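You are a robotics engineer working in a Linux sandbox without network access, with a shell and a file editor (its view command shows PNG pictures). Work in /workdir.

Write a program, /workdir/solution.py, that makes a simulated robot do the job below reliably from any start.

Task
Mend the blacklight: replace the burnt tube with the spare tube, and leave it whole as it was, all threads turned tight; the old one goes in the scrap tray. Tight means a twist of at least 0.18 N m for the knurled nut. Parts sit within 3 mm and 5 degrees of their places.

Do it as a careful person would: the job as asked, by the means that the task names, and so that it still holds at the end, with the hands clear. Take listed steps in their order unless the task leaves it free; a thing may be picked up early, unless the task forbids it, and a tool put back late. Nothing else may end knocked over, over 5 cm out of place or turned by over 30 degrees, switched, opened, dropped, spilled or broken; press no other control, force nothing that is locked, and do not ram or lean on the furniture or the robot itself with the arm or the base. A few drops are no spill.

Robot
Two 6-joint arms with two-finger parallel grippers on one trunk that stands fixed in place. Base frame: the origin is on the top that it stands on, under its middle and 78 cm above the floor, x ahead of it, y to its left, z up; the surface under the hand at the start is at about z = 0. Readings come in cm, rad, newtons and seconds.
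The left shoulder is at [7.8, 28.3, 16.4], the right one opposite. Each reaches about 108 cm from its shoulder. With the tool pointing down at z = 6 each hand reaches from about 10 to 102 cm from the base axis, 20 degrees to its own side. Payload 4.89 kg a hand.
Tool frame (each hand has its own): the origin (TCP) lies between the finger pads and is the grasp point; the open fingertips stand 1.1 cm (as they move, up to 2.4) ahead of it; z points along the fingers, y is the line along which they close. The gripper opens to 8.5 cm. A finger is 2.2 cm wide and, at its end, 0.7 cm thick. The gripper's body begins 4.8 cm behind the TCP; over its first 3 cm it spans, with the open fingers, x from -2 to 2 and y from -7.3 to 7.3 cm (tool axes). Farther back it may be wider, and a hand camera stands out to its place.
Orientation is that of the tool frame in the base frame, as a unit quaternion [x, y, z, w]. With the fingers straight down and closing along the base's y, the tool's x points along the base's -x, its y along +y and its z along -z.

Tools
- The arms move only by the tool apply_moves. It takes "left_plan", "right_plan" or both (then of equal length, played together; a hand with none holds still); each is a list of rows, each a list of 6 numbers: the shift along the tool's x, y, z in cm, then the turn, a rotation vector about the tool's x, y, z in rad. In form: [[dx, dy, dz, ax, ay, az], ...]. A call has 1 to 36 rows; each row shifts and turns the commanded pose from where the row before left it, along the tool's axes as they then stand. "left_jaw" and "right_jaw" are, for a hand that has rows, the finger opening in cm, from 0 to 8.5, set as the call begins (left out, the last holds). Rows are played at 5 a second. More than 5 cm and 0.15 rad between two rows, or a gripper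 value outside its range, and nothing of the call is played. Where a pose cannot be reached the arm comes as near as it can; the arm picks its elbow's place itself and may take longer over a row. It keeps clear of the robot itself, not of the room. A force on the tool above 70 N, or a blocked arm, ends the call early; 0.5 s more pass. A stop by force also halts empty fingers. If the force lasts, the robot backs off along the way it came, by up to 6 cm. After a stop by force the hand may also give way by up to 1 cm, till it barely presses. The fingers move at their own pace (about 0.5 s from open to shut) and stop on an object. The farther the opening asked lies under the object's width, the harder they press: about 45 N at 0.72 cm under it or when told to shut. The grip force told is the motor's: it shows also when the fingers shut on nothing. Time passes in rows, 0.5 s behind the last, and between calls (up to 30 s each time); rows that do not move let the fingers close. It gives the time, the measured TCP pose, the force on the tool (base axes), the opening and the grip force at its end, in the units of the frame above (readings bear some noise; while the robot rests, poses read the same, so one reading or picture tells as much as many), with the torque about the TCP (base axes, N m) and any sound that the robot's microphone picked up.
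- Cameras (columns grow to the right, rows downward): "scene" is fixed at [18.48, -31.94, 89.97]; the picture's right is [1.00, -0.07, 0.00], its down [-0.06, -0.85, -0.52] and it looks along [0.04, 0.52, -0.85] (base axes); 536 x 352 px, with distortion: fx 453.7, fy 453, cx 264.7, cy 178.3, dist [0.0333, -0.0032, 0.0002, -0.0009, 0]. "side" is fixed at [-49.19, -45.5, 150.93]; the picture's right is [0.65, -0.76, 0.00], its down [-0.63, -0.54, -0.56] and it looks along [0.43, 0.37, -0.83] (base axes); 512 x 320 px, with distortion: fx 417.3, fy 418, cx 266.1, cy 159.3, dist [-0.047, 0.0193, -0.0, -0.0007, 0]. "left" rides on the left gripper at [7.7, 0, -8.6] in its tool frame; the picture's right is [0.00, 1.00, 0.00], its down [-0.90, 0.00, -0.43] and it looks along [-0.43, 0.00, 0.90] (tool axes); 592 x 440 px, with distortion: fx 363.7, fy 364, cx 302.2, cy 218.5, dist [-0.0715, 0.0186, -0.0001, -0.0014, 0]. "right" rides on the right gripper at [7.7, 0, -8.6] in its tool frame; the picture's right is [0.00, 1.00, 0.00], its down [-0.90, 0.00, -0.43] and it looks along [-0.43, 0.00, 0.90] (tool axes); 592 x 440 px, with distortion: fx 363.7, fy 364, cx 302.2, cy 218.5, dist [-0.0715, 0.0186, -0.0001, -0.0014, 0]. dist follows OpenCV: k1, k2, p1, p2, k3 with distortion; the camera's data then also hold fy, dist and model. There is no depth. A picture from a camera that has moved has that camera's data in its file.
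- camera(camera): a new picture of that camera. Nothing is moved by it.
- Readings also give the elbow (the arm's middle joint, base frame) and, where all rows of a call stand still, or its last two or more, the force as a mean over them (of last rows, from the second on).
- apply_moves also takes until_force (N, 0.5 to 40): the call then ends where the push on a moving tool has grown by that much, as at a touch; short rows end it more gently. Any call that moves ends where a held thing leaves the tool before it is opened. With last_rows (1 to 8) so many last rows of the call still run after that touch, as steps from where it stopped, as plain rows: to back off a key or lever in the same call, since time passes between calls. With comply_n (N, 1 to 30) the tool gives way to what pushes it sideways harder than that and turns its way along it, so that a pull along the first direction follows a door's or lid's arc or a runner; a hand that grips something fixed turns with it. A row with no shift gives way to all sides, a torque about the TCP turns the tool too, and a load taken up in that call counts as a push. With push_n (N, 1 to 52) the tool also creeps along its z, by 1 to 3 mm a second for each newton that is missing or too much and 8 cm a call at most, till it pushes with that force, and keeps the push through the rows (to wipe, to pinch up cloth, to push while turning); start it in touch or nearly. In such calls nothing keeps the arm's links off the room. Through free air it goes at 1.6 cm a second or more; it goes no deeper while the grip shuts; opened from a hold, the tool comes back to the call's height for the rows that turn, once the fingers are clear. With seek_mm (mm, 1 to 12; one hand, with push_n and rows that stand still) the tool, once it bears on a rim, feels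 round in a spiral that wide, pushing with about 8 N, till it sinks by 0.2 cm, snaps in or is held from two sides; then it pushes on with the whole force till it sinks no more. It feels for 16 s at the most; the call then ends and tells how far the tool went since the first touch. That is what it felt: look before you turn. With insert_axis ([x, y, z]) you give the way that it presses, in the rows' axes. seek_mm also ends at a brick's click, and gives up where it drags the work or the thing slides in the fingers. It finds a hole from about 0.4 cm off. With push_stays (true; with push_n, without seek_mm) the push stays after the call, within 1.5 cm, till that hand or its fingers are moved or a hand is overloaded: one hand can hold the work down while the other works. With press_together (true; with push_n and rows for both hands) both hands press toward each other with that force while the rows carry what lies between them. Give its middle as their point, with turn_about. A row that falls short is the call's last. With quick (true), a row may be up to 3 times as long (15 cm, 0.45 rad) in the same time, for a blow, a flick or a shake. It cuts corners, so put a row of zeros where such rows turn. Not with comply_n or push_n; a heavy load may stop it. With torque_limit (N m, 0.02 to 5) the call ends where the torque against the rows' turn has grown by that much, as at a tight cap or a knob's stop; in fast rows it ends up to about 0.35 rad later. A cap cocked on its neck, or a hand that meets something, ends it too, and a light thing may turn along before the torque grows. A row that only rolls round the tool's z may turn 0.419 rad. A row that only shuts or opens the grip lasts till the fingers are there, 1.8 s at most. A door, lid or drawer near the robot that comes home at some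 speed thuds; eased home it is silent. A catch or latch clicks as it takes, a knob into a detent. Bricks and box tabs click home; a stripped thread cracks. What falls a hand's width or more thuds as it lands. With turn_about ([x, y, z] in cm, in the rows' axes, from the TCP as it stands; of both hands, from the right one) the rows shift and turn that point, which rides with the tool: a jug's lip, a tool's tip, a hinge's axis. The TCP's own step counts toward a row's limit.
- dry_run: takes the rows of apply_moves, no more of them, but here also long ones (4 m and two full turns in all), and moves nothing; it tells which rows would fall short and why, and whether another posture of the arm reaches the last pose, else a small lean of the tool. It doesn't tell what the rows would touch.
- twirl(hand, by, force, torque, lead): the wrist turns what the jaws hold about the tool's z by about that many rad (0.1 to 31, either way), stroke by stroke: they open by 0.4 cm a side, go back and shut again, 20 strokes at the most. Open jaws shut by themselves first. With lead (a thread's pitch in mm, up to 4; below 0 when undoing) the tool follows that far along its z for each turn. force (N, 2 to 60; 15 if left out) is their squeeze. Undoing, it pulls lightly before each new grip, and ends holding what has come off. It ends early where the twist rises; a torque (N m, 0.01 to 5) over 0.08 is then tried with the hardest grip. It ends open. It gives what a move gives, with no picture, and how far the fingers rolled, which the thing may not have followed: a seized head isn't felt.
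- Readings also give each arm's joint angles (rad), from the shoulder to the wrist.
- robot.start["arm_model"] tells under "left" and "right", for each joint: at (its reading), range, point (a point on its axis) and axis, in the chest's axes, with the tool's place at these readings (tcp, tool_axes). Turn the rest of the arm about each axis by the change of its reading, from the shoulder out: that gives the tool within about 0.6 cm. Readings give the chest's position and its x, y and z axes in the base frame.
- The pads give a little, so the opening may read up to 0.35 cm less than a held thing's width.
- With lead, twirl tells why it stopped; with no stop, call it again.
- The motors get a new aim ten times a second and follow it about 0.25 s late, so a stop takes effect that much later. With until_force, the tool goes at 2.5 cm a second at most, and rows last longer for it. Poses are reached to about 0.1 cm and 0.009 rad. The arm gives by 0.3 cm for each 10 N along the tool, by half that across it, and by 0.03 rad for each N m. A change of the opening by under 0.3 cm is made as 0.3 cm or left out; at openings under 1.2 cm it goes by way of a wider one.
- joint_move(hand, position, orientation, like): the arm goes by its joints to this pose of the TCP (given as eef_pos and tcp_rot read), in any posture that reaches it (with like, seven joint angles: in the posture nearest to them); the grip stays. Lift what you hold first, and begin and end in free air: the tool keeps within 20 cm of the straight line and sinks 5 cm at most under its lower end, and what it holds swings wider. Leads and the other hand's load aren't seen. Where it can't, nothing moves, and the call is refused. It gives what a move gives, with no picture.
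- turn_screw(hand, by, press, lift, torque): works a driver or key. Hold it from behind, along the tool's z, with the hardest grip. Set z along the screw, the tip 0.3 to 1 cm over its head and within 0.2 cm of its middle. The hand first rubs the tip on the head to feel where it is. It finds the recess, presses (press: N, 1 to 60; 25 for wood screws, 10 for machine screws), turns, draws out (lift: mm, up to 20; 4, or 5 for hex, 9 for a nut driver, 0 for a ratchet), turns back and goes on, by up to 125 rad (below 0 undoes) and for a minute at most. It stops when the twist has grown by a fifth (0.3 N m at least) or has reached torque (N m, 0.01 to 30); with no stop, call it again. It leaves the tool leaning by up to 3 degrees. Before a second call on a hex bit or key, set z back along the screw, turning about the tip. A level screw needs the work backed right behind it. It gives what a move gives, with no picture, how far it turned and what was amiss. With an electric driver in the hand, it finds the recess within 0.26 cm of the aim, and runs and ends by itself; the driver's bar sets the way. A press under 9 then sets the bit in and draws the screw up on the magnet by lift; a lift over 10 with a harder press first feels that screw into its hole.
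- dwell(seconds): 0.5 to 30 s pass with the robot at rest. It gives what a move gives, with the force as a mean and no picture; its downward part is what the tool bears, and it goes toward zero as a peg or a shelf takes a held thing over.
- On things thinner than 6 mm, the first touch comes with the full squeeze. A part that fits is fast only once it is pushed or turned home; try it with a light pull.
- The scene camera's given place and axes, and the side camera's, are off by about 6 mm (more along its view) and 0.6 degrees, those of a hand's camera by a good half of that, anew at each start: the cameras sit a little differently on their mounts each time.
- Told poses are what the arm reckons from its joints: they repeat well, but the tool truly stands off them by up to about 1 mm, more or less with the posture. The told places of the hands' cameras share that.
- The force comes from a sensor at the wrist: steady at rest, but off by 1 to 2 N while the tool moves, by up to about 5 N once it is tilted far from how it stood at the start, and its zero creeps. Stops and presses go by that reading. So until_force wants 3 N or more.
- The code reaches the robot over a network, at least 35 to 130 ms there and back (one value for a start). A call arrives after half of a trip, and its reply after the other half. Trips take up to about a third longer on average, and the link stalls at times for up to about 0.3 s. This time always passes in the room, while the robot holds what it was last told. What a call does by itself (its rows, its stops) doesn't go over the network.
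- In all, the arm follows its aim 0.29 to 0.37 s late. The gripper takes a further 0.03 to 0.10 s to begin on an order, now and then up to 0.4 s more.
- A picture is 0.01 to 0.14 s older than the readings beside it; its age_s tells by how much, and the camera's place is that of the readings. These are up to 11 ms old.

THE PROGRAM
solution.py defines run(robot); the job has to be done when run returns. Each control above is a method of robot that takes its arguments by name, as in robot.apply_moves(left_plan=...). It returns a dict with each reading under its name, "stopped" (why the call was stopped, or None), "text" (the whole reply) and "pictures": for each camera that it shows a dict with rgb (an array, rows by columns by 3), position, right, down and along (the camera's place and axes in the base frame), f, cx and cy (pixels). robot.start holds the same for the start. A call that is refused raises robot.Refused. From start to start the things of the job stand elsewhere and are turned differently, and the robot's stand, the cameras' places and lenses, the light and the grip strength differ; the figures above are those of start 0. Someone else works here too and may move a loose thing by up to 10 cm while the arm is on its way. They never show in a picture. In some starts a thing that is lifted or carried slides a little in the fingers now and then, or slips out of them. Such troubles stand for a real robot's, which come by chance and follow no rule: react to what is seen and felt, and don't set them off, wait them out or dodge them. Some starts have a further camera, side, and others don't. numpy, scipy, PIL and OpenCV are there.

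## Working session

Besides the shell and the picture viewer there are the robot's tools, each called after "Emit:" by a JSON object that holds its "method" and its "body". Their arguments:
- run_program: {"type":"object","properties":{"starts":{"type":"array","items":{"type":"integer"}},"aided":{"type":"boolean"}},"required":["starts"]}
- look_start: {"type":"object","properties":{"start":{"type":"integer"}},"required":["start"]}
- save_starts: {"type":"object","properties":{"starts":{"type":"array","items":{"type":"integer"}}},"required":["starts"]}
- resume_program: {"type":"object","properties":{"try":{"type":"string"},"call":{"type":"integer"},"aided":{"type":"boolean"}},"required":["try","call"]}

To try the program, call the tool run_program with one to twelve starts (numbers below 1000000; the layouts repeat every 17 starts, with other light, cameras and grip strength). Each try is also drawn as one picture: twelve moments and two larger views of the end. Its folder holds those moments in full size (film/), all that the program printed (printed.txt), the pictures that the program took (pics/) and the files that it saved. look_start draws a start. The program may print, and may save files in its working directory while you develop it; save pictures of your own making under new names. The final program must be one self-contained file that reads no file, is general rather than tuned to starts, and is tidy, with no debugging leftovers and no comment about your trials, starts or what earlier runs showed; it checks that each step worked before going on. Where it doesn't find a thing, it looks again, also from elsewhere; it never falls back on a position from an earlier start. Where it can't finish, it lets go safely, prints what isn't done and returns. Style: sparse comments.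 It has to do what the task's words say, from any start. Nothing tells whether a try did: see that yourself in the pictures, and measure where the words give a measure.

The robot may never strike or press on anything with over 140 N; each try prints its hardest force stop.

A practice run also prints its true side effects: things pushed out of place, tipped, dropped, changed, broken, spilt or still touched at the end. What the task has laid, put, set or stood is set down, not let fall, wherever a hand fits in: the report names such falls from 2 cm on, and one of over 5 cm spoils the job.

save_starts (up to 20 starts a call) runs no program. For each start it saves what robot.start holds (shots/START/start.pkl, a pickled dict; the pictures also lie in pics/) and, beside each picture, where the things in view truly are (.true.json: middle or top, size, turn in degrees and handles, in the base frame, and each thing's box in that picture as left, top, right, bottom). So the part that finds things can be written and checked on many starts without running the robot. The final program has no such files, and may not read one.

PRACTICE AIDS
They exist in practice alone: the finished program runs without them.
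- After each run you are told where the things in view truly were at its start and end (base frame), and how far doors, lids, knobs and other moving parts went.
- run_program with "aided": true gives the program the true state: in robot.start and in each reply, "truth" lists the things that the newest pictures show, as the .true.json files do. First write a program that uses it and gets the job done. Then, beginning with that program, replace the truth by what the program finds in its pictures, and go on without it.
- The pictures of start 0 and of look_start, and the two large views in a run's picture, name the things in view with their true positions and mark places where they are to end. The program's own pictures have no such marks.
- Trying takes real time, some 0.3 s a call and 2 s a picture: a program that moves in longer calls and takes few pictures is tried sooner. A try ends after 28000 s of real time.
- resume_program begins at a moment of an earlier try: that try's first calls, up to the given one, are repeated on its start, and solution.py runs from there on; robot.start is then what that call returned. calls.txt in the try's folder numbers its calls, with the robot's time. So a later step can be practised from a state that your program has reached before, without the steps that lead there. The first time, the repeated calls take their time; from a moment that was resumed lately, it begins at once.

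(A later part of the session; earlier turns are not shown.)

```bash
cd /workdir && cat src/d_match.py src/e_bench.py
```

```text
# ---------------------------------------------------------------- matching shapes to pictures

Match = namedtuple("Match", "shape pose edges colour shown score good")
RANDOM = np.random.default_rng(0)


def moved(pose, steps):
    """The pose after steps of six numbers (shift, turn) in its own axes."""
    steps = np.asarray(steps, float)
    change = np.tile(np.eye(4), (*steps.shape[:-1], 1, 1))
    change[..., :3, :3], change[..., :3, 3] = turn(steps[..., 3:]), steps[..., :3]
    return pose @ change


def draw(view, poses, points, tangents=None):
    """Pixels of a thing's points at these poses, and the edges' normals there as complex numbers."""
    axes = np.swapaxes(poses[..., :3, :3], -1, -2)
    placed = points @ axes + poses[..., None, :3, 3]
    pixels = view.project(placed)
    if tangents is None:
        return pixels
    along = view.project(placed + 0.05 * tangents @ axes) - pixels
    normals = along[..., 1] - 1j * along[..., 0]
    return pixels, normals / (abs(normals) + 1e-9)


def eye_in(view, pose):
    return carry(inverse(pose), view.camera[:3, 3])


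def colour_fit(view, shape, poses, eye):
    shares = []
    for colour, spots in shape.spots.items():
        pixels = draw(view, poses, spots[in_sight(shape.solids, spots, eye)])
        clear = view.pick(view.clear, pixels)
        shares.append(((view.pick(view.colours[colour], pixels) * clear).sum(-1) + 0.25) / (clear.sum(-1) + 0.5))
    return np.mean(shares, 0)


def rate(view, shape, poses, blur):
    """How well each of many nearby poses suits the picture."""
    eye = eye_in(view, poses[0])
    points, tangents = shape.outline(eye)
    thin = 1 + int(len(points) * blur / 400)
    pixels, normals = draw(view, poses, points[::thin], tangents[::thin])
    agree = (view.pick(view.field(blur), pixels) * np.conj(normals * normals)).real
    shown = view.pick(view.clear, pixels).mean(-1)
    merit = agree.mean(-1) + shown * (0.5 * colour_fit(view, shape, poses, eye) - 0.45)
    return merit / max(shown.max(), 0.2)


def pair_edges(view, shape, pose, reach):
    """The shape's points that have an edge of like slant within reach, with that edge."""
    points, tangents = shape.outline(eye_in(view, pose))
    pixels, normals = draw(view, pose, points, tangents)
    clear = view.pick(view.clear, pixels) > 0
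    gap, index = view.tree.query(view.key(pixels, normals * normals), distance_upper_bound=reach + 1.2)
    found = clear & np.isfinite(gap)
    return points[found], view.edges[index[found]], normals[found], clear


def misses(view, pose, points, edges, normals):
    offsets = draw(view, pose, points) - edges
    return offsets[:, 0] * normals.real + offsets[:, 1] * normals.imag


def solve(residuals, steps, spread):
    """Robust least squares for steps that are expected within spread; a spread of 0 holds one."""
    free = np.flatnonzero(spread)
    for _ in range(3):
        now = residuals(steps)
        slopes = np.column_stack([(residuals(steps + 1e-4 * np.eye(len(steps))[i]) - now) / 1e-4 for i in free])
        weighted = slopes.T * 0.3 / (1 + (now / 0.8) ** 2)
        pull = 1 / np.square(spread)[free]
        steps = steps.copy()
        steps[free] -= np.linalg.solve(weighted @ slopes + np.diag(pull), weighted @ now + pull * steps[free])
    return steps


def judge(view, shape, pose):
    *pairs, clear = pair_edges(view, shape, pose, 1.0)
    edges = np.exp(-0.5 * (misses(view, pose, *pairs) / 1.1) ** 2).sum() / max(clear.sum(), 15)
    colour = float(colour_fit(view, shape, pose, eye_in(view, pose)))
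    shown = float(clear.mean()) if len(clear) else 0.0
    good = edges > shape.least[0] and colour > shape.least[1] and shown > 0.12
    return Match(shape, pose, edges, colour, shown, shown * (edges + 0.5 * colour - 0.5), good)


def settle(view, shape, pose, spread, steps=np.zeros(6)):
    """Draws the shape onto the nearest edges."""
    for reach in (2.0, 1.3, 1.0):
        pairs = pair_edges(view, shape, moved(pose, steps), reach)[:3]
        steps = solve(lambda trial: misses(view, moved(pose, trial), *pairs), steps, spread)
    return judge(view, shape, moved(pose, steps))


def locate(view, shape, pose, spread, tries=1200):
    """The best fit of the shape near a pose; spread is the doubt along and about its own axes."""
    spread = np.asarray(spread, float)
    best, scatter = np.zeros((1, 6)), spread
    for blur, keep in ((4.0, 30), (2.5, 16), (1.5, 8), (1.0, 8)):
        steps = np.vstack([best, best[RANDOM.integers(len(best), size=tries)]])
        steps[len(best):] += RANDOM.normal(size=(tries, 6)) * scatter * RANDOM.uniform(0.2, 1.2, (tries, 1))
        rating = rate(view, shape, moved(pose, steps), blur) - 0.004 * ((steps / (spread + 1e-9)) ** 2).sum(1)
        best, scatter, tries = steps[np.argsort(-rating)[:keep]], 0.4 * scatter, max(500, tries // 2)
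    fits = [settle(view, shape, pose, spread, steps) for steps in (np.zeros(6), *best[::3])]
    return max(fits, key=lambda fit: fit.score)


def scan(view, shape, z, centre, reach, count=4, cell=0.3):
    """Likely level poses of the shape with its origin at height z, from a top view of the picture."""
    half = int((reach + shape.size[0] / 2) / cell)
    ticks = np.arange(-half, half + 1) * cell
    grid = np.stack(np.meshgrid(centre[0] + ticks, centre[1] + ticks, [z + shape.top], indexing="ij"), -1)[:, :, 0]
    pixels = view.project(grid)
    slants, clear = view.pick(view.field(2.0), pixels), view.pick(view.clear, pixels)
    normals = np.sqrt(slants)
    dx, dy = (normals.real * step[..., 0] + normals.imag * step[..., 1] for step in np.gradient(pixels, axis=(0, 1)))
    slants = abs(slants) * np.exp(2j * np.arctan2(dy, dx))
    points, tangents = shape.outline(UP * 1e3)
    level = (abs(points[:, 2] - shape.top) < 0.85) & (abs(tangents[:, 2]) < 0.6)
    points, headings = points[level], np.arctan2(tangents[level, 1], tangents[level, 0])
    layers = [slants.real, slants.imag] + [view.pick(view.colours[c], pixels) * clear for c in shape.spots]
    span = int(norm(shape.size[:2]) / 2 / cell) + 2

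    def response(layer, spots, weights, yaw):
        kernel = np.zeros((2 * span + 1,) * 2, np.float32)
        np.add.at(kernel, tuple((spots @ turn(UP * yaw).T / cell + span).round().astype(int).T[:2]), weights)
        return cv2.filter2D(np.float32(layer), -1, kernel / len(spots), borderType=cv2.BORDER_CONSTANT)

    scores = []
    for yaw in shape.yaws:
        wanted = -np.exp(2j * (headings + yaw))
        scores.append(response(layers[0], points, wanted.real, yaw) + response(layers[1], points, wanted.imag, yaw))
        for layer, spots in zip(layers[2:], shape.spots.values()):
            scores[-1] += response(layer, spots, 0.5 / len(shape.spots), yaw)
    best, which = np.max(scores, 0), np.argmax(scores, 0)
    best[np.linalg.norm(grid[..., :2] - centre[:2], axis=2) > reach] = 0
    peaks = np.argwhere((best == maximum_filter(best, 7)) & (best > 0.25))
    peaks = sorted(map(tuple, peaks), key=lambda peak: -best[peak])[:count]
    return [flat(*grid[peak][:2], z, shape.yaws[which[peak]]) for peak in peaks]


def calibrate(views, shape, pose, mount):
    """The camera's true seat on the hand and the shape's true pose, from views from several sides."""
    def seen_at(view, steps):
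        return view.camera @ inverse(moved(view.told @ mount, steps[:6])) @ moved(pose, steps[6:])

    spread = np.array([0.45, 0.45, 0.6, 0.007, 0.007, 0.007, 1, 1, 0, 0, 0, 0.05])
    starts = [locate(view, shape, pose, [0.5, 0.5, 0.3, 0.004, 0.004, 0.015]).pose for view in views]
    steps = np.zeros(12)
    for reach in (1.0, 2.0, 1.3, 1.0):
        pairs = [pair_edges(view, shape, start, reach)[:3] for view, start in zip(views, starts)]
        for _ in range(2):
            steps = solve(lambda trial: np.concatenate(
                [misses(view, seen_at(view, trial), *pair) for view, pair in zip(views, pairs)]), steps, spread)
        starts = [seen_at(view, steps) for view in views]
    worst = min(judge(view, shape, start).edges for view, start in zip(views, starts))
    return moved(mount, steps[:6]), moved(pose, steps[6:]), worst


# ---------------------------------------------------------------- what stands on the table

class Part:
    """A thing and where it was last seen; lost if it is known not to be there any more."""

    def __init__(self, shape, pose=None):
        self.shape, self.name, self.pose = shape, shape.name, pose
        self.lost = pose is None
        self.mistaken = []


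def filled(solid, spacing):
    ticks = map(np.linspace, *solid, np.ceil((solid[1] - solid[0]) / spacing).astype(int) + 1)
    return np.stack(np.meshgrid(*ticks), -1).reshape(-1, 3)


def tool_points(opening):
    """Points of the fingers, the gripper's body, its camera and the wrist, in the tool frame."""
    tip, gap = fingertip(opening), opening / 2
    points = [filled(box(2.0, 6.5 + 0.17 * gap, (-8.5, -6.2)), 1.5), filled(box((5, 10), 2.5, (-10, -7)), 1.5),
              filled(box(4.0, 4.0, (-20, -8.5)), 4.0)]
    for side in (-1, 1):
        points.append(filled(box(1.1, sorted([side * gap, side * (gap + 0.7)]), (tip - 3.9, tip)), [1.1, 0.35, 1]))
        points.append(filled(box(0.9, sorted([side * gap, side * (gap + 1.4)]), (tip - 4.5, tip - 0.6)), [2, 0.35, 1]))
        points.append(filled(box(1.7, sorted([side * gap, side * (gap + 3.1)]), (-4.8, tip - 4.3)), 1.2))
        points.append(filled(box(1.7, [side * (4.8 + 0.6 * gap)] * 2, (-5.5, -4.5)), 1.2))
    return np.vstack(points)


def tilt_of(pose):
    return float(np.arccos(np.clip(pose[2, 2], -1, 1)))


def apart(a, b):
    return norm(a[:3, 3] - b[:3, 3])


def angle_between(a, b):
    return norm(rotvec(a[:3, :3].T @ b[:3, :3]))


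def covered(points, parts, margin):
    return np.any([np.all(abs(carry(inverse(part.pose), points)[..., :2]) < part.shape.size[:2] / 2 + margin, -1)
                   for part in parts], 0)


def guises(shape, pose):
    """The ways in which a thing that is about here may lie; a nut may also rest on its collar and its rim."""
    if shape not in NUTS:
        return [(shape, pose)]
    bottom = flat(*pose[:2, 3], pose[2, 3] - shape.height / 2, yaw_of(pose))
    ways = [(guise, bottom @ flat(0, 0, guise.height / 2, yaw)) for guise in NUTS for yaw in guise.yaws]
    return ways + [(guise, way @ frame(axes=turn([0, -0.75, 0]))) for guise, way in ways if guise is TIPPED_NUT]


def best_of(matches, share=0.73):
    """The best match. An upturned nut has all the edges of an upright one, and its collar's rim shows only in part."""
    best = max(matches, key=lambda match: match.score)
    upturned = [match for match in matches if best.shape is NUT and match.shape is UPTURNED_NUT
                and apart(match.pose, best.pose) < 1 and match.edges > share * best.edges]
    return max(upturned, key=lambda match: match.edges, default=best)


def likely(match):
    """Where a thing is expected, clear edges make up for glare on its colours."""
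    return match.good or match.edges > 0.7 and match.colour > 0.4 and match.shown > 0.12


def looks_right(view, match):
    """The burnt tube is blackened near its ends, and the spare is not."""
    if match.shape not in (*TUBES, DISTANT_SPARE):
        return True
    shades = []
    for xs in (np.linspace(4.3, 5.1, 5), np.linspace(1, 3, 5)):
        pixels = draw(view, match.pose, np.outer([*xs, *-xs], ray(0)))
        shades.append(view.pick(view.rgb.mean(2), pixels)[view.pick(view.clear, pixels) > 0])
    return all(map(len, shades)) and (np.median(shades[0]) < 0.7 * np.median(shades[1])) == (match.shape is BURNT)


class Bench:
    """What is known of the things on the table. seats are their places in the lamp's frame."""

    def __init__(self, arm_bases):
        self.lamp, self.tray, self.leaflet = Part(lamp_shape()), Part(TRAY), Part(LEAFLET)
        self.burnt, self.spare = Part(BURNT), Part(SPARE)
        self.plates, self.nuts = [Part(shape) for shape in PLATES], [Part(NUT), Part(NUT)]
        self.parts = [self.lamp, self.tray, self.leaflet, self.burnt, self.spare, *self.plates, *self.nuts]
        self.seats = {self.burnt: frame(UP * TUBE_Z), self.spare: frame(UP * TUBE_Z)}
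        z = HOUSING_TOP
        for plate in self.plates:
            self.seats[plate] = frame(UP * (z + plate.shape.top))
            z += plate.shape.height
        for nut, end in zip(self.nuts, (1, -1)):
            self.seats[nut] = frame([end * STUD_X, 0, z + NUT.top])
        self.mounted = {self.burnt, *self.plates, *self.nuts}
        self.pillars = [(base[:2], 11.5) for base in arm_bases] + [(np.zeros(2), 5.5)]
        self.overviews, self.vacated = [], []

    def seat(self, part):
        return self.lamp.pose @ self.seats[part]

    def others(self, part):
        return [other for other in self.parts if other is not part and not other.lost]

    def top_of_pile(self, part):
        loose = [plate for plate in self.plates if plate in self.others(part) and plate not in self.mounted]
        return max(loose, key=lambda plate: plate.pose[2, 3], default=None)

    def lamp_as_built(self, loose_edges=False):
        plates = [plate.shape for plate in self.plates if plate in self.mounted]
        ends = [np.sign(self.seats[nut][0, 3]) for nut in self.nuts if nut in self.mounted]
        return lamp_shape(plates, ends, loose_edges)

    def place_lamp(self, pose):
        self.lamp.pose, self.lamp.lost = pose, False
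        for part in self.mounted:
            part.pose, part.lost = self.seat(part), False

    def clearance(self, points, part=None):
        """The least distance of these points from the table and from all known things but this part."""
        least = points[:, 2].min()
        for other in self.others(part):
            local = carry(inverse(other.pose), points[points[:, 2] < other.pose[2, 3] + other.shape.height + 4])
            for low, high in other.shape.bulk if len(local) else ():
                least = min(least, np.linalg.norm(np.maximum(np.maximum(low - local, local - high), 0), axis=1).min())
        return least

    def shows(self, part, points, eye):
        """Whether no other known thing hides these points of the part from the eye."""
        sights = [(other.shape.bulk, carry(inverse(other.pose), [eye, *points])) for other in self.others(part)]
        return all(in_sight(bulk, local[1:], local[0]).all() for bulk, local in sights)

    def clear_of_robot(self, points):
        """The robot's bases widen above the table, and the arm does not mind what it holds."""
        points = points[points[:, 2] > 2.5]
        return all(np.all(np.linalg.norm(points[:, :2] - axis, axis=1) > radius) for axis, radius in self.pillars)

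    def sunk(self, part, pose):
        """How deep the part would stick in what is under it; below 0 if it would float."""
        points = carry(pose, filled(box(*(part.shape.size[:2] / 2 - 0.35), [-part.shape.height / 2] * 2), 0.35))
        ground = np.zeros(len(points))
        for other in self.others(part):
            local = carry(inverse(other.pose), points)[:, :2]
            for low, high in other.shape.bulk:
                if norm((high - low)[:2]) > 1:
                    over = np.all((local > low[:2]) & (local < high[:2]), axis=1)
                    ground[over] = np.maximum(ground[over], other.pose[2, 3] + high[2])
        return (ground - points[:, 2]).max()

    def survey(self, view):
        """Takes in a picture of the table from high up."""
        self.overviews, self.vacated = self.overviews + [view], []
        leaflet, match = self.leaflet, None
        if not leaflet.lost:
            match = locate(view, LEAFLET, leaflet.pose, [0.4, 0.4, 0, 0, 0, 0.015])
        if not (match and match.good):
            match = max((locate(view, LEAFLET, self.lamp.pose @ frame([x, 25.5, 0]), [2.5, 1.6, 0, 0, 0, 0.08], 3000)
                         for x in range(-12, 13, 4)), key=lambda fit: fit.score)
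        log("leaflet", match, leaflet)  # DEV
        if match.good and match.score > 0.29:
            leaflet.pose, leaflet.lost = match.pose, False

    def bare(self, points):
        """Where nothing unknown stands: the table shows bare there, or did before a known thing covered it."""
        shown = [view.pick((view.colours["bare"] > 0.5) & (view.clear > 0), view.project(points * [1, 1, 0]))
                 for view in self.overviews]
        return shown[-1] | np.any(shown, 0) & covered(points, self.others(None) + self.vacated, 2.0)

    def free_spots(self, part, near, yaws, spacing, cell=0.4):
        """Level poses on bare table with room for the fingers, the nearest first."""
        xs, ys = np.arange(1, 45, cell), np.arange(-60, 60, cell)
        grid = np.stack(np.meshgrid(xs, ys, [0], indexing="ij"), -1)[:, :, 0]
        shape, spots = part.shape, []
        free = self.bare(grid) & ~covered(grid, self.others(part), 0.3)
        for axis, radius in self.pillars:
            free &= np.linalg.norm(grid[..., :2] - axis, axis=2) > radius + 0.5
        ticks = np.arange(-32, 33) * cell
        for rank, yaw in enumerate(yaws):
            along, across, _ = abs(np.stack(np.meshgrid(ticks, ticks, [0], indexing="ij"), -1)[:, :, 0]
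                                   @ turn(UP * yaw)).transpose(2, 0, 1)
            footprint = (along < shape.size[0] / 2 + 0.6) & (across < shape.width / 2 + 0.6)
            footprint |= (along < min(4.5, shape.size[0] / 2 + 1.8)) & (across < shape.width / 2 + 1.6)
            room = cv2.erode(np.uint8(free), np.uint8(footprint), borderValue=0)
            spots += [(norm(spot[:2] - near[:2]) + 1.5 * rank, *spot[:2], yaw) for spot in grid[room > 0]]
        chosen = []
        for _, x, y, yaw in sorted(spots):
            pose = flat(x, y, shape.height / 2, yaw)
            if all(apart(pose, other) > spacing for other in chosen):
                chosen.append(pose)
                yield pose

    def levels(self, part, spot, margin=0.5):
        """The heights of what the part may lie on near this spot."""
        tops = {0.0}
        for other in self.others(part):
            local = carry(inverse(other.pose), spot)
            if np.all(abs(local[:2]) < other.shape.size[:2] / 2 + margin) and tilt_of(other.pose) < 0.02:
                if other is self.lamp:
                    tops |= {BASE_TOP, HOUSING_TOP}
                elif other is self.tray:
                    tops |= {TRAY_FLOOR, TRAY.height}
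                elif other in self.plates:
                    tops.add(round(other.pose[2, 3] + other.shape.top, 2))
        return sorted(tops)

    def fit(self, view, part, shape, pose):
        """The part's pose near this one: lying flat on something if that explains the picture."""
        if shape is TRAY:
            return locate(view, shape, pose, [0.6, 0.6, 0, 0, 0, 0.07])
        turns = [0.05 * (shape in PLATES), 0.04, 0.07] if shape not in NUTS else [0, 0, 0.3 * (shape is TIPPED_NUT)]
        free = locate(view, shape, pose, [0.6, 0.6, 0.4, *turns])
        fits = [free]
        for z in np.add(self.levels(part, free.pose[:3, 3]), shape.height / 2):
            if abs(z - free.pose[2, 3]) < 0.8 and tilt_of(free.pose) < 0.15:
                level = flat(*free.pose[:2, 3], z, yaw_of(free.pose))
                match = locate(view, shape, level, [0.3, 0.3, 0, 0, 0, 0.2 * turns[2]], 600)
                fits.append(match._replace(score=match.score + 0.06))
        if fits[1:] and free.pose[2, 3] < shape.height / 2:
            del fits[0]
        return max(fits, key=lambda match: match.score)

    def track(self, view, part, anyhow=False):
        """Follows a thing that should be where it was, or lie anyhow there; False if it is not."""
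        if part is self.lamp or part in self.mounted:
            spread = np.array([0.25, 0.25, 0, 0, 0, 0.01])
            for shape in (self.lamp_as_built(), FOOT):
                stayed, match = settle(view, shape, self.lamp.pose, spread), locate(view, shape, self.lamp.pose, spread)
                match = stayed if stayed.good and stayed.edges > match.edges - 0.1 else match
                if match.good:
                    break
            log("lamp", match, self.lamp)  # DEV
            if match.good:
                self.place_lamp(match.pose)
            self.lamp.lost = not match.good
            return match.good
        ways = guises(part.shape, part.pose) if anyhow or part.shape is NUT else [(part.shape, part.pose)]
        match = best_of([self.fit(view, part, *way) for way in ways])
        log("track", match, part)  # DEV
        part.lost = not (likely(match) and looks_right(view, match))
        if not part.lost:
            part.shape, part.pose = match.shape, match.pose
        return not part.lost

    def refresh(self, view, mover):
        """Follows the loose things that a fallen or dragged part may have pushed; a pile moves as one."""
        view.hide(mover.pose, mover.shape.bulk)
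        near = [part for part in self.others(mover) if part not in self.mounted and apart(part.pose, mover.pose) < 22]
        for part in (self.tray, self.burnt, self.spare):
            if part in near and apart(part.pose, mover.pose) < 14 and not self.track(view, part):
                self.search(view, part)
                part.lost = False
        loose = [part for part in (*self.plates, *self.nuts) if part in near]
        while loose:
            top = max(loose, key=lambda part: part.pose[2, 3])
            pile = [part for part in loose if norm(part.pose[:2, 3] - top.pose[:2, 3]) < 1]
            match = locate(view, top.shape, top.pose, [1.2, 1.2, 0, 0, 0, 0.1 * (top in self.plates)], 2500)
            log("refresh", match, top)  # DEV
            change = match.pose @ inverse(top.pose) if match.good and match.shown > 0.3 else np.eye(4)
            for part in pile:
                part.pose = change @ part.pose
                loose.remove(part)

    def credit(self, view, part, match):
        """How far a match found by searching is to be believed; not at all below 0.3."""
        pose, eye = match.pose, view.camera[:3, 3]
        sight = np.array([eye, 2 * pose[:3, 3] - eye])
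        for other in self.others(part):
            if other is self.leaflet or other.name == part.name:
                start, end = carry(inverse(other.pose), sight)
                if not in_sight(other.shape.bulk, end[None], start)[0]:
                    return 0.0
        if not (match.good and match.shown > 0.7 and pose[0, 3] > -3 and looks_right(view, match)):
            return 0.0
        score = match.score - 0.1 * sum(apart(pose, other) < 1.5 for other in part.mistaken)
        if match.shape in NUTS:
            score -= 0.15 * np.clip(self.sunk(part, pose) - 0.6, 0, 1.5)
        if match.shape not in PLATES:
            return score * (part in (self.lamp, self.tray) or self.shows(part, [pose[:3, 3] + UP * 0.8], eye))
        eye = eye_in(view, pose)
        return (score - 0.15 * min(abs(self.sunk(part, pose)), 1.5)) * (eye[2] > 0.25 * norm(eye))

    def candidates(self, view, part):
        """Fits of the part wherever the picture suggests it."""
        eye = view.camera[:3, 3]
        centre, reach = (eye + 0.7 * eye[2] * view.camera[:3, 2]) * [1, 1, 0], min(0.85 * eye[2], 40)
        if part is self.lamp:
            return [locate(view, shape, pose, [0.6, 0.6, 0, 0, 0, 0.04]) for shape in (self.lamp_as_built(True), FOOT)
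                    for pose in scan(view, shape, 0, centre, reach, 3)]
        fits, fallen = [], part.pose is not None and part is not self.tray
        for top in self.levels(part, part.pose[:3, 3], 3) if fallen else [0.0]:
            if part is self.spare:
                fits += [locate(view, DISTANT_SPARE, pose, [0.5, 0.5, 0.1, 0, 0.03, 0.05], 500)
                         for pose in scan(view, DISTANT_SPARE, top + SPARE.height / 2, centre, reach, 8)]
            shape = NUT if part in self.nuts else part.shape
            if fallen or part is not self.spare:
                fits += [self.fit(view, part, *guise) for pose in scan(view, shape, top + shape.height / 2, centre, reach)
                         for guise in guises(shape, pose)]
        if fallen and part not in self.nuts:
            fits += [self.fit(view, part, part.shape, pose) for pose in self.landings(view, part)]
        return fits

    def search(self, view, part):
        """Looks for the part in the whole picture."""
        fits = [fit._replace(score=self.credit(view, part, fit)) for fit in self.candidates(view, part)]
        fits = [fit for fit in fits if fit.score > 0.3]
        if not fits:
            log("search failed", None, part)  # DEV
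            return False
        best = best_of(fits)
        log("search", best, part)  # DEV
        heading = ray(-PI / 2) if part.pose is None else part.pose[:3, 0]
        pose = best.pose @ flat(0, 0, 0, PI * (best.pose[:3, 0] @ heading < 0))
        if part is self.lamp:
            self.place_lamp(pose)
        elif part in self.nuts:
            part.shape, part.pose, part.lost = best.shape, best.pose, False
        else:
            part.pose, part.lost = pose, False
        return True

    def landings(self, view, part):
        """Poses in which a plate or a tube that fell may lean on something."""
        if part in self.plates:
            leans = [(z, [roll, 0, 0]) for z, roll in product((1.5, 3, 5.5, 7.5), (-1.4, -0.8, -0.25, 0.25, 0.8, 1.4))]
        else:
            leans = [(z, [0, pitch, 0]) for z, pitch in product((1.5, 3.0, 4.5), (-0.18, -0.06, 0.06, 0.18))]
        spread = [1.5, 1.8, 1.0, 0.2 * (part in self.plates), 0.12, 0.1]
        fits = [locate(view, part.shape, flat(*part.pose[:2, 3], z, yaw_of(part.pose)) @ frame(axes=turn(lean)),
                       spread, 2500) for z, lean in leans if z < part.pose[2, 3] + 1]
        return [fit.pose for fit in sorted(fits, key=lambda fit: -fit.score)[:3]]
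```

```bash
cd /workdir && cat src/f_hands.py
```

```text
# ---------------------------------------------------------------- taking and putting

    """A part slipped or something has moved: the step has to be begun anew."""


Grasp = namedtuple("Grasp", "cost tool hold opening width")
OPEN, CAMERA, SQUEEZE = 8.5, (7.7, 0, -8.6), 0.3


def openings(shape):
    if shape in PLATES:
        return shape.width + 1.0, shape.width + 0.5
    return (3.7, 3.1) if shape in NUTS else (3.4, 2.4, 1.9)


def twins(shape):
    """The turns that leave a shape the same, each with how far it leans the hand sideways."""
    if shape in (NUT, UPTURNED_NUT):
        return [(flat(0, 0, 0, yaw), 0.0) for yaw in np.arange(20) * PI / 10]
    leans = (0.0,) if shape in PLATES else (0.0, -0.13, 0.13, -0.26, 0.26, -0.38, 0.38)
    return [(flat(0, 0, 0, yaw) @ frame(axes=turn([lean, 0, 0])), abs(lean)) for yaw in (0, PI) for lean in leans]


def best_along(shape):
    """A plate is held off its middle, so that the camera looks past its end."""
    return 3.0 if shape in PLATES else 0.0


def unease(tool):
    """Low for a hand that has its camera to the right and does not hang over what stands behind the work."""
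    ahead = tool[:3, :3] @ np.array([[10, 0, -7], [0, 6, -4.8], [0, -6, -4.8], [0, 0, -25]]).T
    return 0.1 * abs(wrap(yaw_of(tool) + PI / 2)) + 0.12 * max(0, (ahead[0] - 0.7 * ahead[2]).max() - 2.7)


def alike(a, b):
    return apart(a, b) < 0.6 and norm(a[:3, :3] - b[:3, :3]) < 0.05


def pinches(shape, pose):
    """Ways to grip a plate by an end, with one finger in its window; only a finger's corner holds in the pane's."""
    width = PLATE_END - shape.window
    floor, leans = (0.1, [0.3, 0.6, 0.9]) if shape is PANE else (0.25 - shape.top, [0, 0.3, 0.6, 0.9])
    for end, side, lean in product((0, PI), (-1, 1), {*leans, *np.negative(leans)}):
        tips = frame([PLATE_END - width / 2, 0, floor + 1.1 * abs(np.sin(lean))], turn([lean, 0, 0]))
        grip = flat(0, 0, 0, end) @ tips @ down(0, 0, fingertip(width), side * PI / 2)
        tool = pose @ grip
        cost = 3 + 3 * abs(lean) + unease(tool) - 2 * pose[:2, 2] @ tool[:2, 0]
        yield Grasp(cost, tool, inverse(grip), width + 0.7, width)


def grasps(shape, pose):
    """Ways to grip a thing, the plainest first. A nut that is to be turned over is taken with the camera low."""
    alongs = (0.0, 0.5, -0.5) if shape in NUTS else (0.0, 1.5, -1.5, 3.0, -3.0, 4.5, -4.5, 6.0, -6.0)
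    raises = (0.0, 0.25, 0.7) if shape in NUTS else (0.0, 0.25)
    best_pitch = 0.6 * (shape in (TIPPED_NUT, UPTURNED_NUT))
    found = list(pinches(shape, pose)) if shape in PLATES else []
    for (twin, lean), along, pitch, (rank, opening), raised in product(twins(shape), alongs, np.arange(-3, 4) * 0.3,
                                                                       enumerate(openings(shape)), raises):
        if raised and (lean or pitch):
            continue
        grip = frame([along, 0, 0], turn([0, pitch, 0])) @ down(0, 0, 0, 0)
        tips = corners(box(1.1, opening / 2 + 0.7, [fingertip(shape.width)] * 2))
        margin = 0.1 if lean else 0.25 + max(raised, 0.6 * min(abs(pose[2, 1]), 0.3) * (shape in PLATES))
        depth = (margin - shape.height / 2 - carry(twin @ grip, tips)[:, 2].min()) / -(twin @ grip)[2, 2]
        if depth < fingertip(shape.width) + (-0.2 if shape is TIPPED_NUT else 0.9 * abs(pitch) - 0.12):
            grip = grip @ frame(-UP * depth)
            tool = pose @ twin @ grip
            cost = (1.5 if shape in NUTS else 0.2) * abs(along - best_along(shape)) + 0.2 * rank + unease(tool)
            cost += 1.6 * abs(pitch - best_pitch) + 3 * lean + min(6 * raised, 2)
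            if twin[0, 0] < 0 and shape in (TIPPED_NUT, *PLATES):
                cost += 1.5
                grip = flat(0, 0, 0, PI * (shape is TIPPED_NUT)) @ grip
            found.append(Grasp(cost, tool, inverse(grip), opening, shape.width))
    return sorted(found, key=lambda grasp: grasp.cost)


class Hand(Arm):
    """An arm with its camera and its load; hold is the load's pose in the frame of the aim."""

    def __init__(self, robot, name):
        super().__init__(robot, name)
        self.mount, self.load, self.hold = np.eye(4), None, None

    @property
    def pressing(self):
        return self.reading("finger_force") > 5

    @property
    def pinching(self):
        return self.load.shape in PLATES and self.opening < self.load.shape.width - 0.6

    def releases(self):
        """Openings that let the load go, the widest first."""
        return (self.opening + 0.8,) if self.pinching else openings(self.load.shape)

    def look(self):
        view = View(self.robot.camera(camera=self.name)["pictures"][self.name], self.mount)
        view.hide(self.pose, fingers(self.opening))
        return view

    def play(self, poses, jaw=None, **options):
        done = super().play(poses, jaw, **options)
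        log_move(self, done)  # DEV
        if self.load:
            self.load.pose = self.aim @ self.hold
            if not self.pressing:
                self.load.lost, self.load = True, None
                log("SLIP")  # DEV
                raise Again
        return done

    def points(self):
        """Points of the tool and of its load, in the tool frame."""
        load = np.zeros((0, 3))
        if self.load:
            load = carry(self.hold, filled(box(*self.load.shape.size / 2), 1.0))
        return tool_points(self.opening), load

    def raised(self, pose, level):
        """The pose, high enough for the tool and its load to be above this level."""
        return shifted(pose, UP * max(0, level - carry(pose, np.vstack(self.points()))[:, 2].min()))

    def measure_hold(self, view):
        """Finds how the load sits in the fingers; False if it does not show."""
        shape, pose = self.load.shape, self.aim @ self.hold
        spread = np.array([0.1, 0.07, 0.4, 0, 0.01, 0] if shape in NUTS else [0.4, 0.08, 0.35, 0.01, 0.04, 0.008])
        if self.pinching:
            spread = np.array([0.1, 0.3, 0.3, 0.04, 0.03, 0.01])
        match = best_of([locate(view, guise, pose, spread)
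                         for guise in ((NUT, UPTURNED_NUT) if shape in (NUT, UPTURNED_NUT) else (shape,))], 0.84)
        if not self.pinching and not (match.good and match.edges > (0.7 if shape in PLATES else 0.62)):
            slides = product((-0.6, 0, 0.6), np.arange(-3, 4) / 4) if shape in NUTS else product(range(-7, 8, 2), [0])
            best = best_of([locate(view, match.shape, pose @ frame([slide, 0, 0], turn([0, pitch, 0])),
                                   spread * [2.5, 1, 1.5, 1, 4, 1]) for slide, pitch in slides])
            match = best if best.good and best.score > match.score + 0.08 else match
        fair = match.edges > 0.7 * shape.least[0] and match.colour > 0.8 * shape.least[1]
        match = match._replace(good=fair or likely(match))
        log("hold", match, self.load, inverse(self.aim) @ match.pose)  # DEV
        if match.good:
            self.load.shape, self.load.pose, self.hold = match.shape, match.pose, inverse(self.aim) @ match.pose
        return match.good


class Worker:
    """Finds, takes, carries and sets down parts. The right hand works; the left one fetches."""

    def __init__(self, robot):
        self.right, self.left = Hand(robot, "right"), Hand(robot, "left")
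        self.hand = self.right
        self.bench = Bench([self.right.base, self.left.base])

    def use(self, hand):
        if hand is not self.hand:
            self.hand.park()
            self.hand = hand
            hand.come_to(down(28, 22, 40, 0) if hand is self.left else down(25, 0, 42, 0))

    def is_clear(self, poses):
        tool, load = self.hand.points()
        points = np.vstack([tool, load])
        return all(self.bench.clearance(np.vstack([carry(pose, points), self.hand.wrist_points(pose)]),
                                        self.hand.load) > 0.7
                   and self.bench.clear_of_robot(carry(pose, load)) for pose in poses)

    def reaches(self, hand, pose):
        return hand.within_reach(pose) and self.bench.clearance(hand.wrist_points(pose)) > 1

    def route(self, goal, *beyond):
        """Waypoints to a pose above the goal that pass over everything, if the arm can go on from there."""
        hand = self.hand
        if not all(self.reaches(hand, pose) for pose in (goal, *beyond)):
            return None
        refused = 0
        for level, detour in product((4.0, 8.7, 9.7, 12.0) if hand.load else (11.5,), (False, True)):
            start, end = hand.raised(hand.aim, level), hand.raised(goal, level)
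            ways = [start, end]
            if detour:
                middle = (start[:3, 3] + end[:3, 3]) / 2
                middle[0] = max(middle[0], 22)
                ways[1:1] = frame(middle, start[:3, :3]), frame(middle, end[:3, :3])
            poses = [pose for a, b in zip(ways, ways[1:]) for pose in hand.line(a, b, 1.5)]
            if refused < 2 and self.is_clear([start, *poses]):
                if hand.can_go(*ways, goal, *beyond):
                    return ways
                refused += 1
        return None

    def travel(self, goal, jaw=None):
        ways = self.route(goal)
        return bool(ways) and self.hand.go(*ways, goal, jaw=jaw)

    def viewpoints(self, part):
        """Poses from which to look for a part: over its last place, then over the whole table."""
        if part.pose is not None and part is not self.bench.lamp:
            x, y, _ = part.pose[:3, 3]
            for hand, z, (shift, yaw) in product((self.right, self.left), (26, 33), ((1, 0), (-1, PI))):
                pose = down(np.clip(x + shift, 14, 30), y, z, yaw)
                if hand is self.right or y > 25:
                    yield hand, pose
        y = 0 if self.bench.lamp.pose is None else self.bench.lamp.pose[1, 3]
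        for y in (y, 24, -20, 10, -8):
            yield self.right, down(26, y, 41, 0)
        for x, y, yaw in ((24, -8, PI), (24, 16, PI), (28, -34, -PI / 2)):
            yield self.right, down(x, y, 36, yaw)
        for x, y, yaw in ((30, 28, 0), (30, 46, 0), (28, 62, 0), (30, 40, PI)):
            yield self.left, down(x, y, 36, yaw)

    def find(self, part):
        """Looks for the part till it is found; gives the picture that shows it."""
        for _ in range(2):
            for hand, pose in self.viewpoints(part):
                if hand.within_reach(pose) and (hand is self.hand or not self.hand.load):
                    self.use(hand)
                    if self.travel(pose, None if hand.load else OPEN):
                        view = hand.look()
                        if hand.load:
                            view.hide(hand.load.pose, [box(*hand.load.shape.size / 2)])
                        if self.bench.search(view, part):
                            return view
            part.mistaken = []
        raise Trouble(f"the {part.name} was not found")

    def look_over(self):
        """Takes a picture of the table round the lamp from high up."""
        self.use(self.right)
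        if self.bench.lamp.lost:
            self.find(self.bench.lamp)
        x, y, _ = self.bench.lamp.pose[:3, 3]
        if not any(self.travel(down(x + 9, share * y, 40, 0), OPEN) for share in (1, 0.7, 0.3)):
            raise Trouble("the table cannot be looked over")
        view = self.right.look()
        self.bench.survey(view)
        return view

    def has_room(self, part, tool, opening):
        """Whether the fingers can get to this pose and shut on the part."""
        points, shut = tool_points(opening), tool_points(min(opening, part.shape.width))
        return all(self.bench.clearance(carry(tool, swept), part) > 0.05
                   for swept in (points, points - 2 * UP, points - 4 * UP, shut))

    def plan_grasp(self, part, failed):
        """The first grasp that has room and that an arm reaches, with the way there."""
        fetch = 0 if part.pose[1, 3] > 20 else 2
        options = [(grasp.cost // 1.3 + extra, hand, grasp) for grasp in grasps(part.shape, part.pose)
                   for hand, extra in ((self.right, 0), (self.left, fetch + 0.5))]
        ruled_out = {hand: [grasp.tool for grasp in failed] for hand in (self.right, self.left)}
        top = part.pose[:3, 3] + corners(box(0.9, 0.9, [part.shape.height / 2] * 2))
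        for _, hand, grasp in sorted(options, key=lambda option: option[0]):
            if (self.reaches(hand, grasp.tool) and not any(alike(grasp.tool, tool) for tool in ruled_out[hand])
                    and self.has_room(part, grasp.tool, grasp.opening)):
                hover = grasp.tool @ frame(-UP * 7)
                hover = hover if tilt_of(grasp.tool) < PI - 0.1 else at_height(hover, max(14, hover[2, 3]))
                if part.shape in NUTS and not self.bench.shows(part, top, carry(hover, CAMERA)):
                    continue
                self.use(hand)
                ways = self.route(hover, grasp.tool)
                if ways:
                    return grasp, [*ways, hover]
                ruled_out[hand].append(grasp.tool)
        return None, None

    def take(self, part):
        """Ends with the part in a hand, lifted off its place."""
        bench, failed = self.bench, []
        for _ in range(12):
            if part in bench.mounted and bench.lamp.lost:
                self.find(bench.lamp)
            if part.lost:
                bench.refresh(self.find(part), part)
            shape, planned = part.shape, part.pose
            grasp, ways = self.plan_grasp(part, failed)
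            hand = self.hand
            if not grasp:
                log("NO GRASP", None, part)  # DEV
                self.work_free(part)
                failed = []
                continue
            log("grasp", None, part, None, hand.name, grasp.cost, grasp.opening, grasp.hold[:3, 3])  # DEV
            if not hand.go(*ways, jaw=grasp.opening):
                failed.append(grasp)
                hand.go(hand.raised(hand.aim, 20))
                self.look_over()
            elif not bench.track(hand.look(), part):
                part.mistaken.append(planned)
                failed.append(grasp)
            elif part.shape is shape and apart(planned, part.pose) < 1.5 and angle_between(planned, part.pose) < 0.15:
                tool = part.pose @ inverse(planned) @ grasp.tool
                if not self.has_room(part, tool, grasp.opening - 0.2):
                    continue
                hand.go(tool @ inverse(grasp.tool) @ hand.aim, tool @ frame(-UP * 3))
                hand.touch(tool, 5, 0.4)
                if apart(hand.aim, tool) < (0.3 if grasp.width == shape.width else 0.6):
                    hand.grip(grasp.width - SQUEEZE)
                    if hand.pressing and abs(hand.opening - grasp.width) < 0.3:
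                        bench.vacated.append(Part(shape, part.pose))
                        hand.load, hand.hold, part.mistaken = part, inverse(hand.aim) @ tool @ grasp.hold, []
                        return self.lift()
                    hand.grip(grasp.opening)
                log("MISSED", None, part)  # DEV
                failed.append(grasp)
                hand.go(ways[-1])
                bench.track(hand.look(), part)
        raise Trouble(f"the {part.name} could not be gripped")

    def way_out(self, part):
        """The shift that draws a steep plate off what it leans on, or a hemmed-in thing into the open."""
        bench, pose, shape = self.bench, part.pose, part.shape
        slope = np.arcsin(pose[2, 1])
        if shape in PLATES and abs(slope) > 0.4:
            return -np.sign(slope) * ray(yaw_of(pose) + PI / 2) * (shape.width * (1 - np.cos(slope)) / 2 + 1.2)
        area = carry(pose, filled(box(*shape.size[:2] / 2 + 1, 0), 0.5))

        def crowding(shift):
            points = area + np.outer([0.4, 0.7, 1], shift)[:, None]
            return np.mean(covered(points, bench.others(part), 0) | ~bench.bare(points))

        return min((3 * ray(k * PI / 4) for k in range(8)), key=crowding)

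    def work_free(self, part):
        """For a part that offers no grip: drags it with the shut fingers, or has it looked for again."""
        bench, hand, planned = self.bench, self.right, part.pose
        if part in bench.mounted:
            bench.lamp.lost = True
            return
        self.look_over()
        shift, part.lost = self.way_out(part), True
        top = min(part.shape.height / (abs(planned[2, 2]) + 0.01), part.shape.width) / 2
        for yaw in yaw_of(planned) + np.array([1, 3, 0, 2]) * PI / 2:
            tool = down(*planned[:3, 3] + UP * (top + fingertip(0) + 0.1), yaw)
            if self.has_room(part, tool, 0) and self.route(at_height(tool, 16), tool, shifted(tool, shift)):
                self.travel(at_height(tool, 16), OPEN)
                if bench.track(hand.look(), part) and apart(planned, part.pose) < 1.5:
                    self.drag(part, shifted(tool, part.pose[:3, 3] - planned[:3, 3]), shift)
                return
        part.mistaken.append(planned)

    def drag(self, part, tool, shift):
        hand = self.hand
        log("DRAG", None, part, None, shift)  # DEV
        hand.go(at_height(tool, hand.aim[2, 3]), shifted(tool, UP * 3), jaw=0)
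        hand.touch(shifted(tool, -UP * 1.5), 3, 0.3)
        hand.play(hand.path([shifted(hand.aim, shift)], norm(shift) / 30), push_n=7)
        hand.aim = down(*hand.pose[:3, 3], yaw_of(hand.aim))
        hand.go(at_height(hand.aim, 16))
        part.pose, part.lost = shifted(part.pose, shift), True
        self.bench.refresh(self.find(part), part)

    def lift(self):
        hand, bench = self.hand, self.bench
        part, (_, load) = hand.load, hand.points()
        if part in bench.mounted:
            bench.mounted.remove(part)
            if hand.touch(shifted(hand.aim, UP * 0.8), 25, 0.12 if part.shape not in PLATES else 0.4):
                raise Trouble(f"the {part.name} does not come off")
        axis = min(bench.pillars, key=lambda pillar: norm(hand.aim[:2, 3] - pillar[0]))[0]
        away = np.append(part.pose[:2, 3] - axis, 0) / norm(part.pose[:2, 3] - axis)
        for distance in range(9):
            if bench.clear_of_robot(carry(shifted(hand.aim, away * distance + UP * 5), load)):
                break
        if distance:
            hand.go(shifted(hand.aim, UP * 0.5), step=0.8)
            hand.touch(shifted(hand.aim, away * (distance + 0.5)), 3, 0.4)
        level = next(level for level in (4.0, 8.7, 9.7, 12.0)
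                     if level == 12 or self.is_clear([hand.raised(hand.aim, level)]) and level > part.pose[2, 3])
        hand.go(hand.raised(hand.aim, level), step=2.5)
        return hand.measure_hold(hand.look())

    def plan_placing(self, goal, turns=None):
        """How to turn the load so that the hand has room at the goal, its opening there, and the way."""
        hand, shape = self.hand, self.hand.load.shape

        def cost(option):
            tool = goal @ option[0] @ inverse(hand.hold)
            backwards = shape in PLATES and (goal @ option[0])[:3, 0] @ self.bench.lamp.pose[:3, 0] < -0.1
            roll = hand.posture(tool)[1] - hand.posture(hand.aim)[1]
            return 3 * option[1] + 2 * backwards + unease(tool) + 0.05 * abs(roll)

        for twin, lean in sorted(turns or twins(shape), key=cost):
            tool = goal @ twin @ inverse(hand.hold)
            for opening in hand.releases()[bool(lean):]:
                points = carry(tool, tool_points(opening))
                rise = max(0.2 + 1.5 * lean, np.clip(0.1 - points[:, 2].min(), 0, 0.9))
                if self.bench.clearance(points + UP * rise, hand.load) > 0.05:
                    ways = self.route(tool)
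                    if ways:
                        return twin, lean, opening, ways
                    break
        return None

    def line_up(self, base, seat, gap, tolerance):
        """Brings the load to this gap over its seat on the base, measuring both in the same pictures."""
        hand = self.hand
        ends = corners(box(*hand.load.shape.size / 2))
        for attempt in range(5):
            view = hand.look()
            if not hand.measure_hold(view) and tolerance < 0.2:
                return False
            view.hide(hand.load.pose, hand.load.shape.bulk)
            if base in self.bench.parts and not self.bench.track(view, base):
                return False
            wanted = shifted(base.pose @ seat, UP * gap)
            miss = carry(wanted, ends) - carry(hand.load.pose, ends)
            if np.linalg.norm(miss * [1, 1, 0.3], axis=1).max() < tolerance * (1 + attempt / 3):
                break
            tool = wanted @ inverse(hand.hold)
            if not hand.go(at_height(tool, max(tool[2, 3], hand.aim[2, 3])), tool, step=2.5):
                return False
            if tolerance >= 0.2:
                break
        return True

    def let_go(self, opening, rise=0.0):
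        hand = self.hand
        if rise:
            hand.go(shifted(hand.aim, UP * rise), settle=0)
        hand.load.lost, hand.load = False, None
        hand.grip(opening)
        back = hand.aim @ frame(-UP * 3)
        hand.go(back, at_height(back, max(14, back[2, 3] + 4)), step=2.5)

    def lay(self, base, seat, turns=None):
        """Sets the load down at a seat on the base. None if the hand cannot get there."""
        hand, part = self.hand, self.hand.load
        plan = self.plan_placing(base.pose @ seat, turns)
        if not plan:
            return None
        twin, lean, opening, ways = plan
        if not (hand.go(*ways) and self.line_up(base, seat @ twin, 1.2, 0.3)):
            return False
        hand.touch(shifted(hand.aim, -UP * (part.pose[2, 3] - part.shape.height / 2 + 0.4)))
        self.let_go(opening, 1.2 * lean)
        part.pose = base.pose @ seat @ flat(0, 0, 0, yaw_of(twin))
        return self.bench.track(hand.look(), part, True) and apart(part.pose, base.pose @ seat) < 3

    def lay_aside(self, near, yaws, fit, turns=None):
        """Sets the load down on a free spot of the table, if it can be on one that is fit."""
        part = self.hand.load
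        for wanted in (fit, None):
            spots = self.bench.free_spots(part, near, yaws, 3.0 if turns else 1.5)
            for spot in islice((spot for spot in spots if not wanted or wanted(spot)), 40):
                laid = self.lay(Part(part.shape, spot), np.eye(4), turns)
                if laid is not None:
                    return laid
        raise Trouble(f"there is no room to set the {part.name} down")
```

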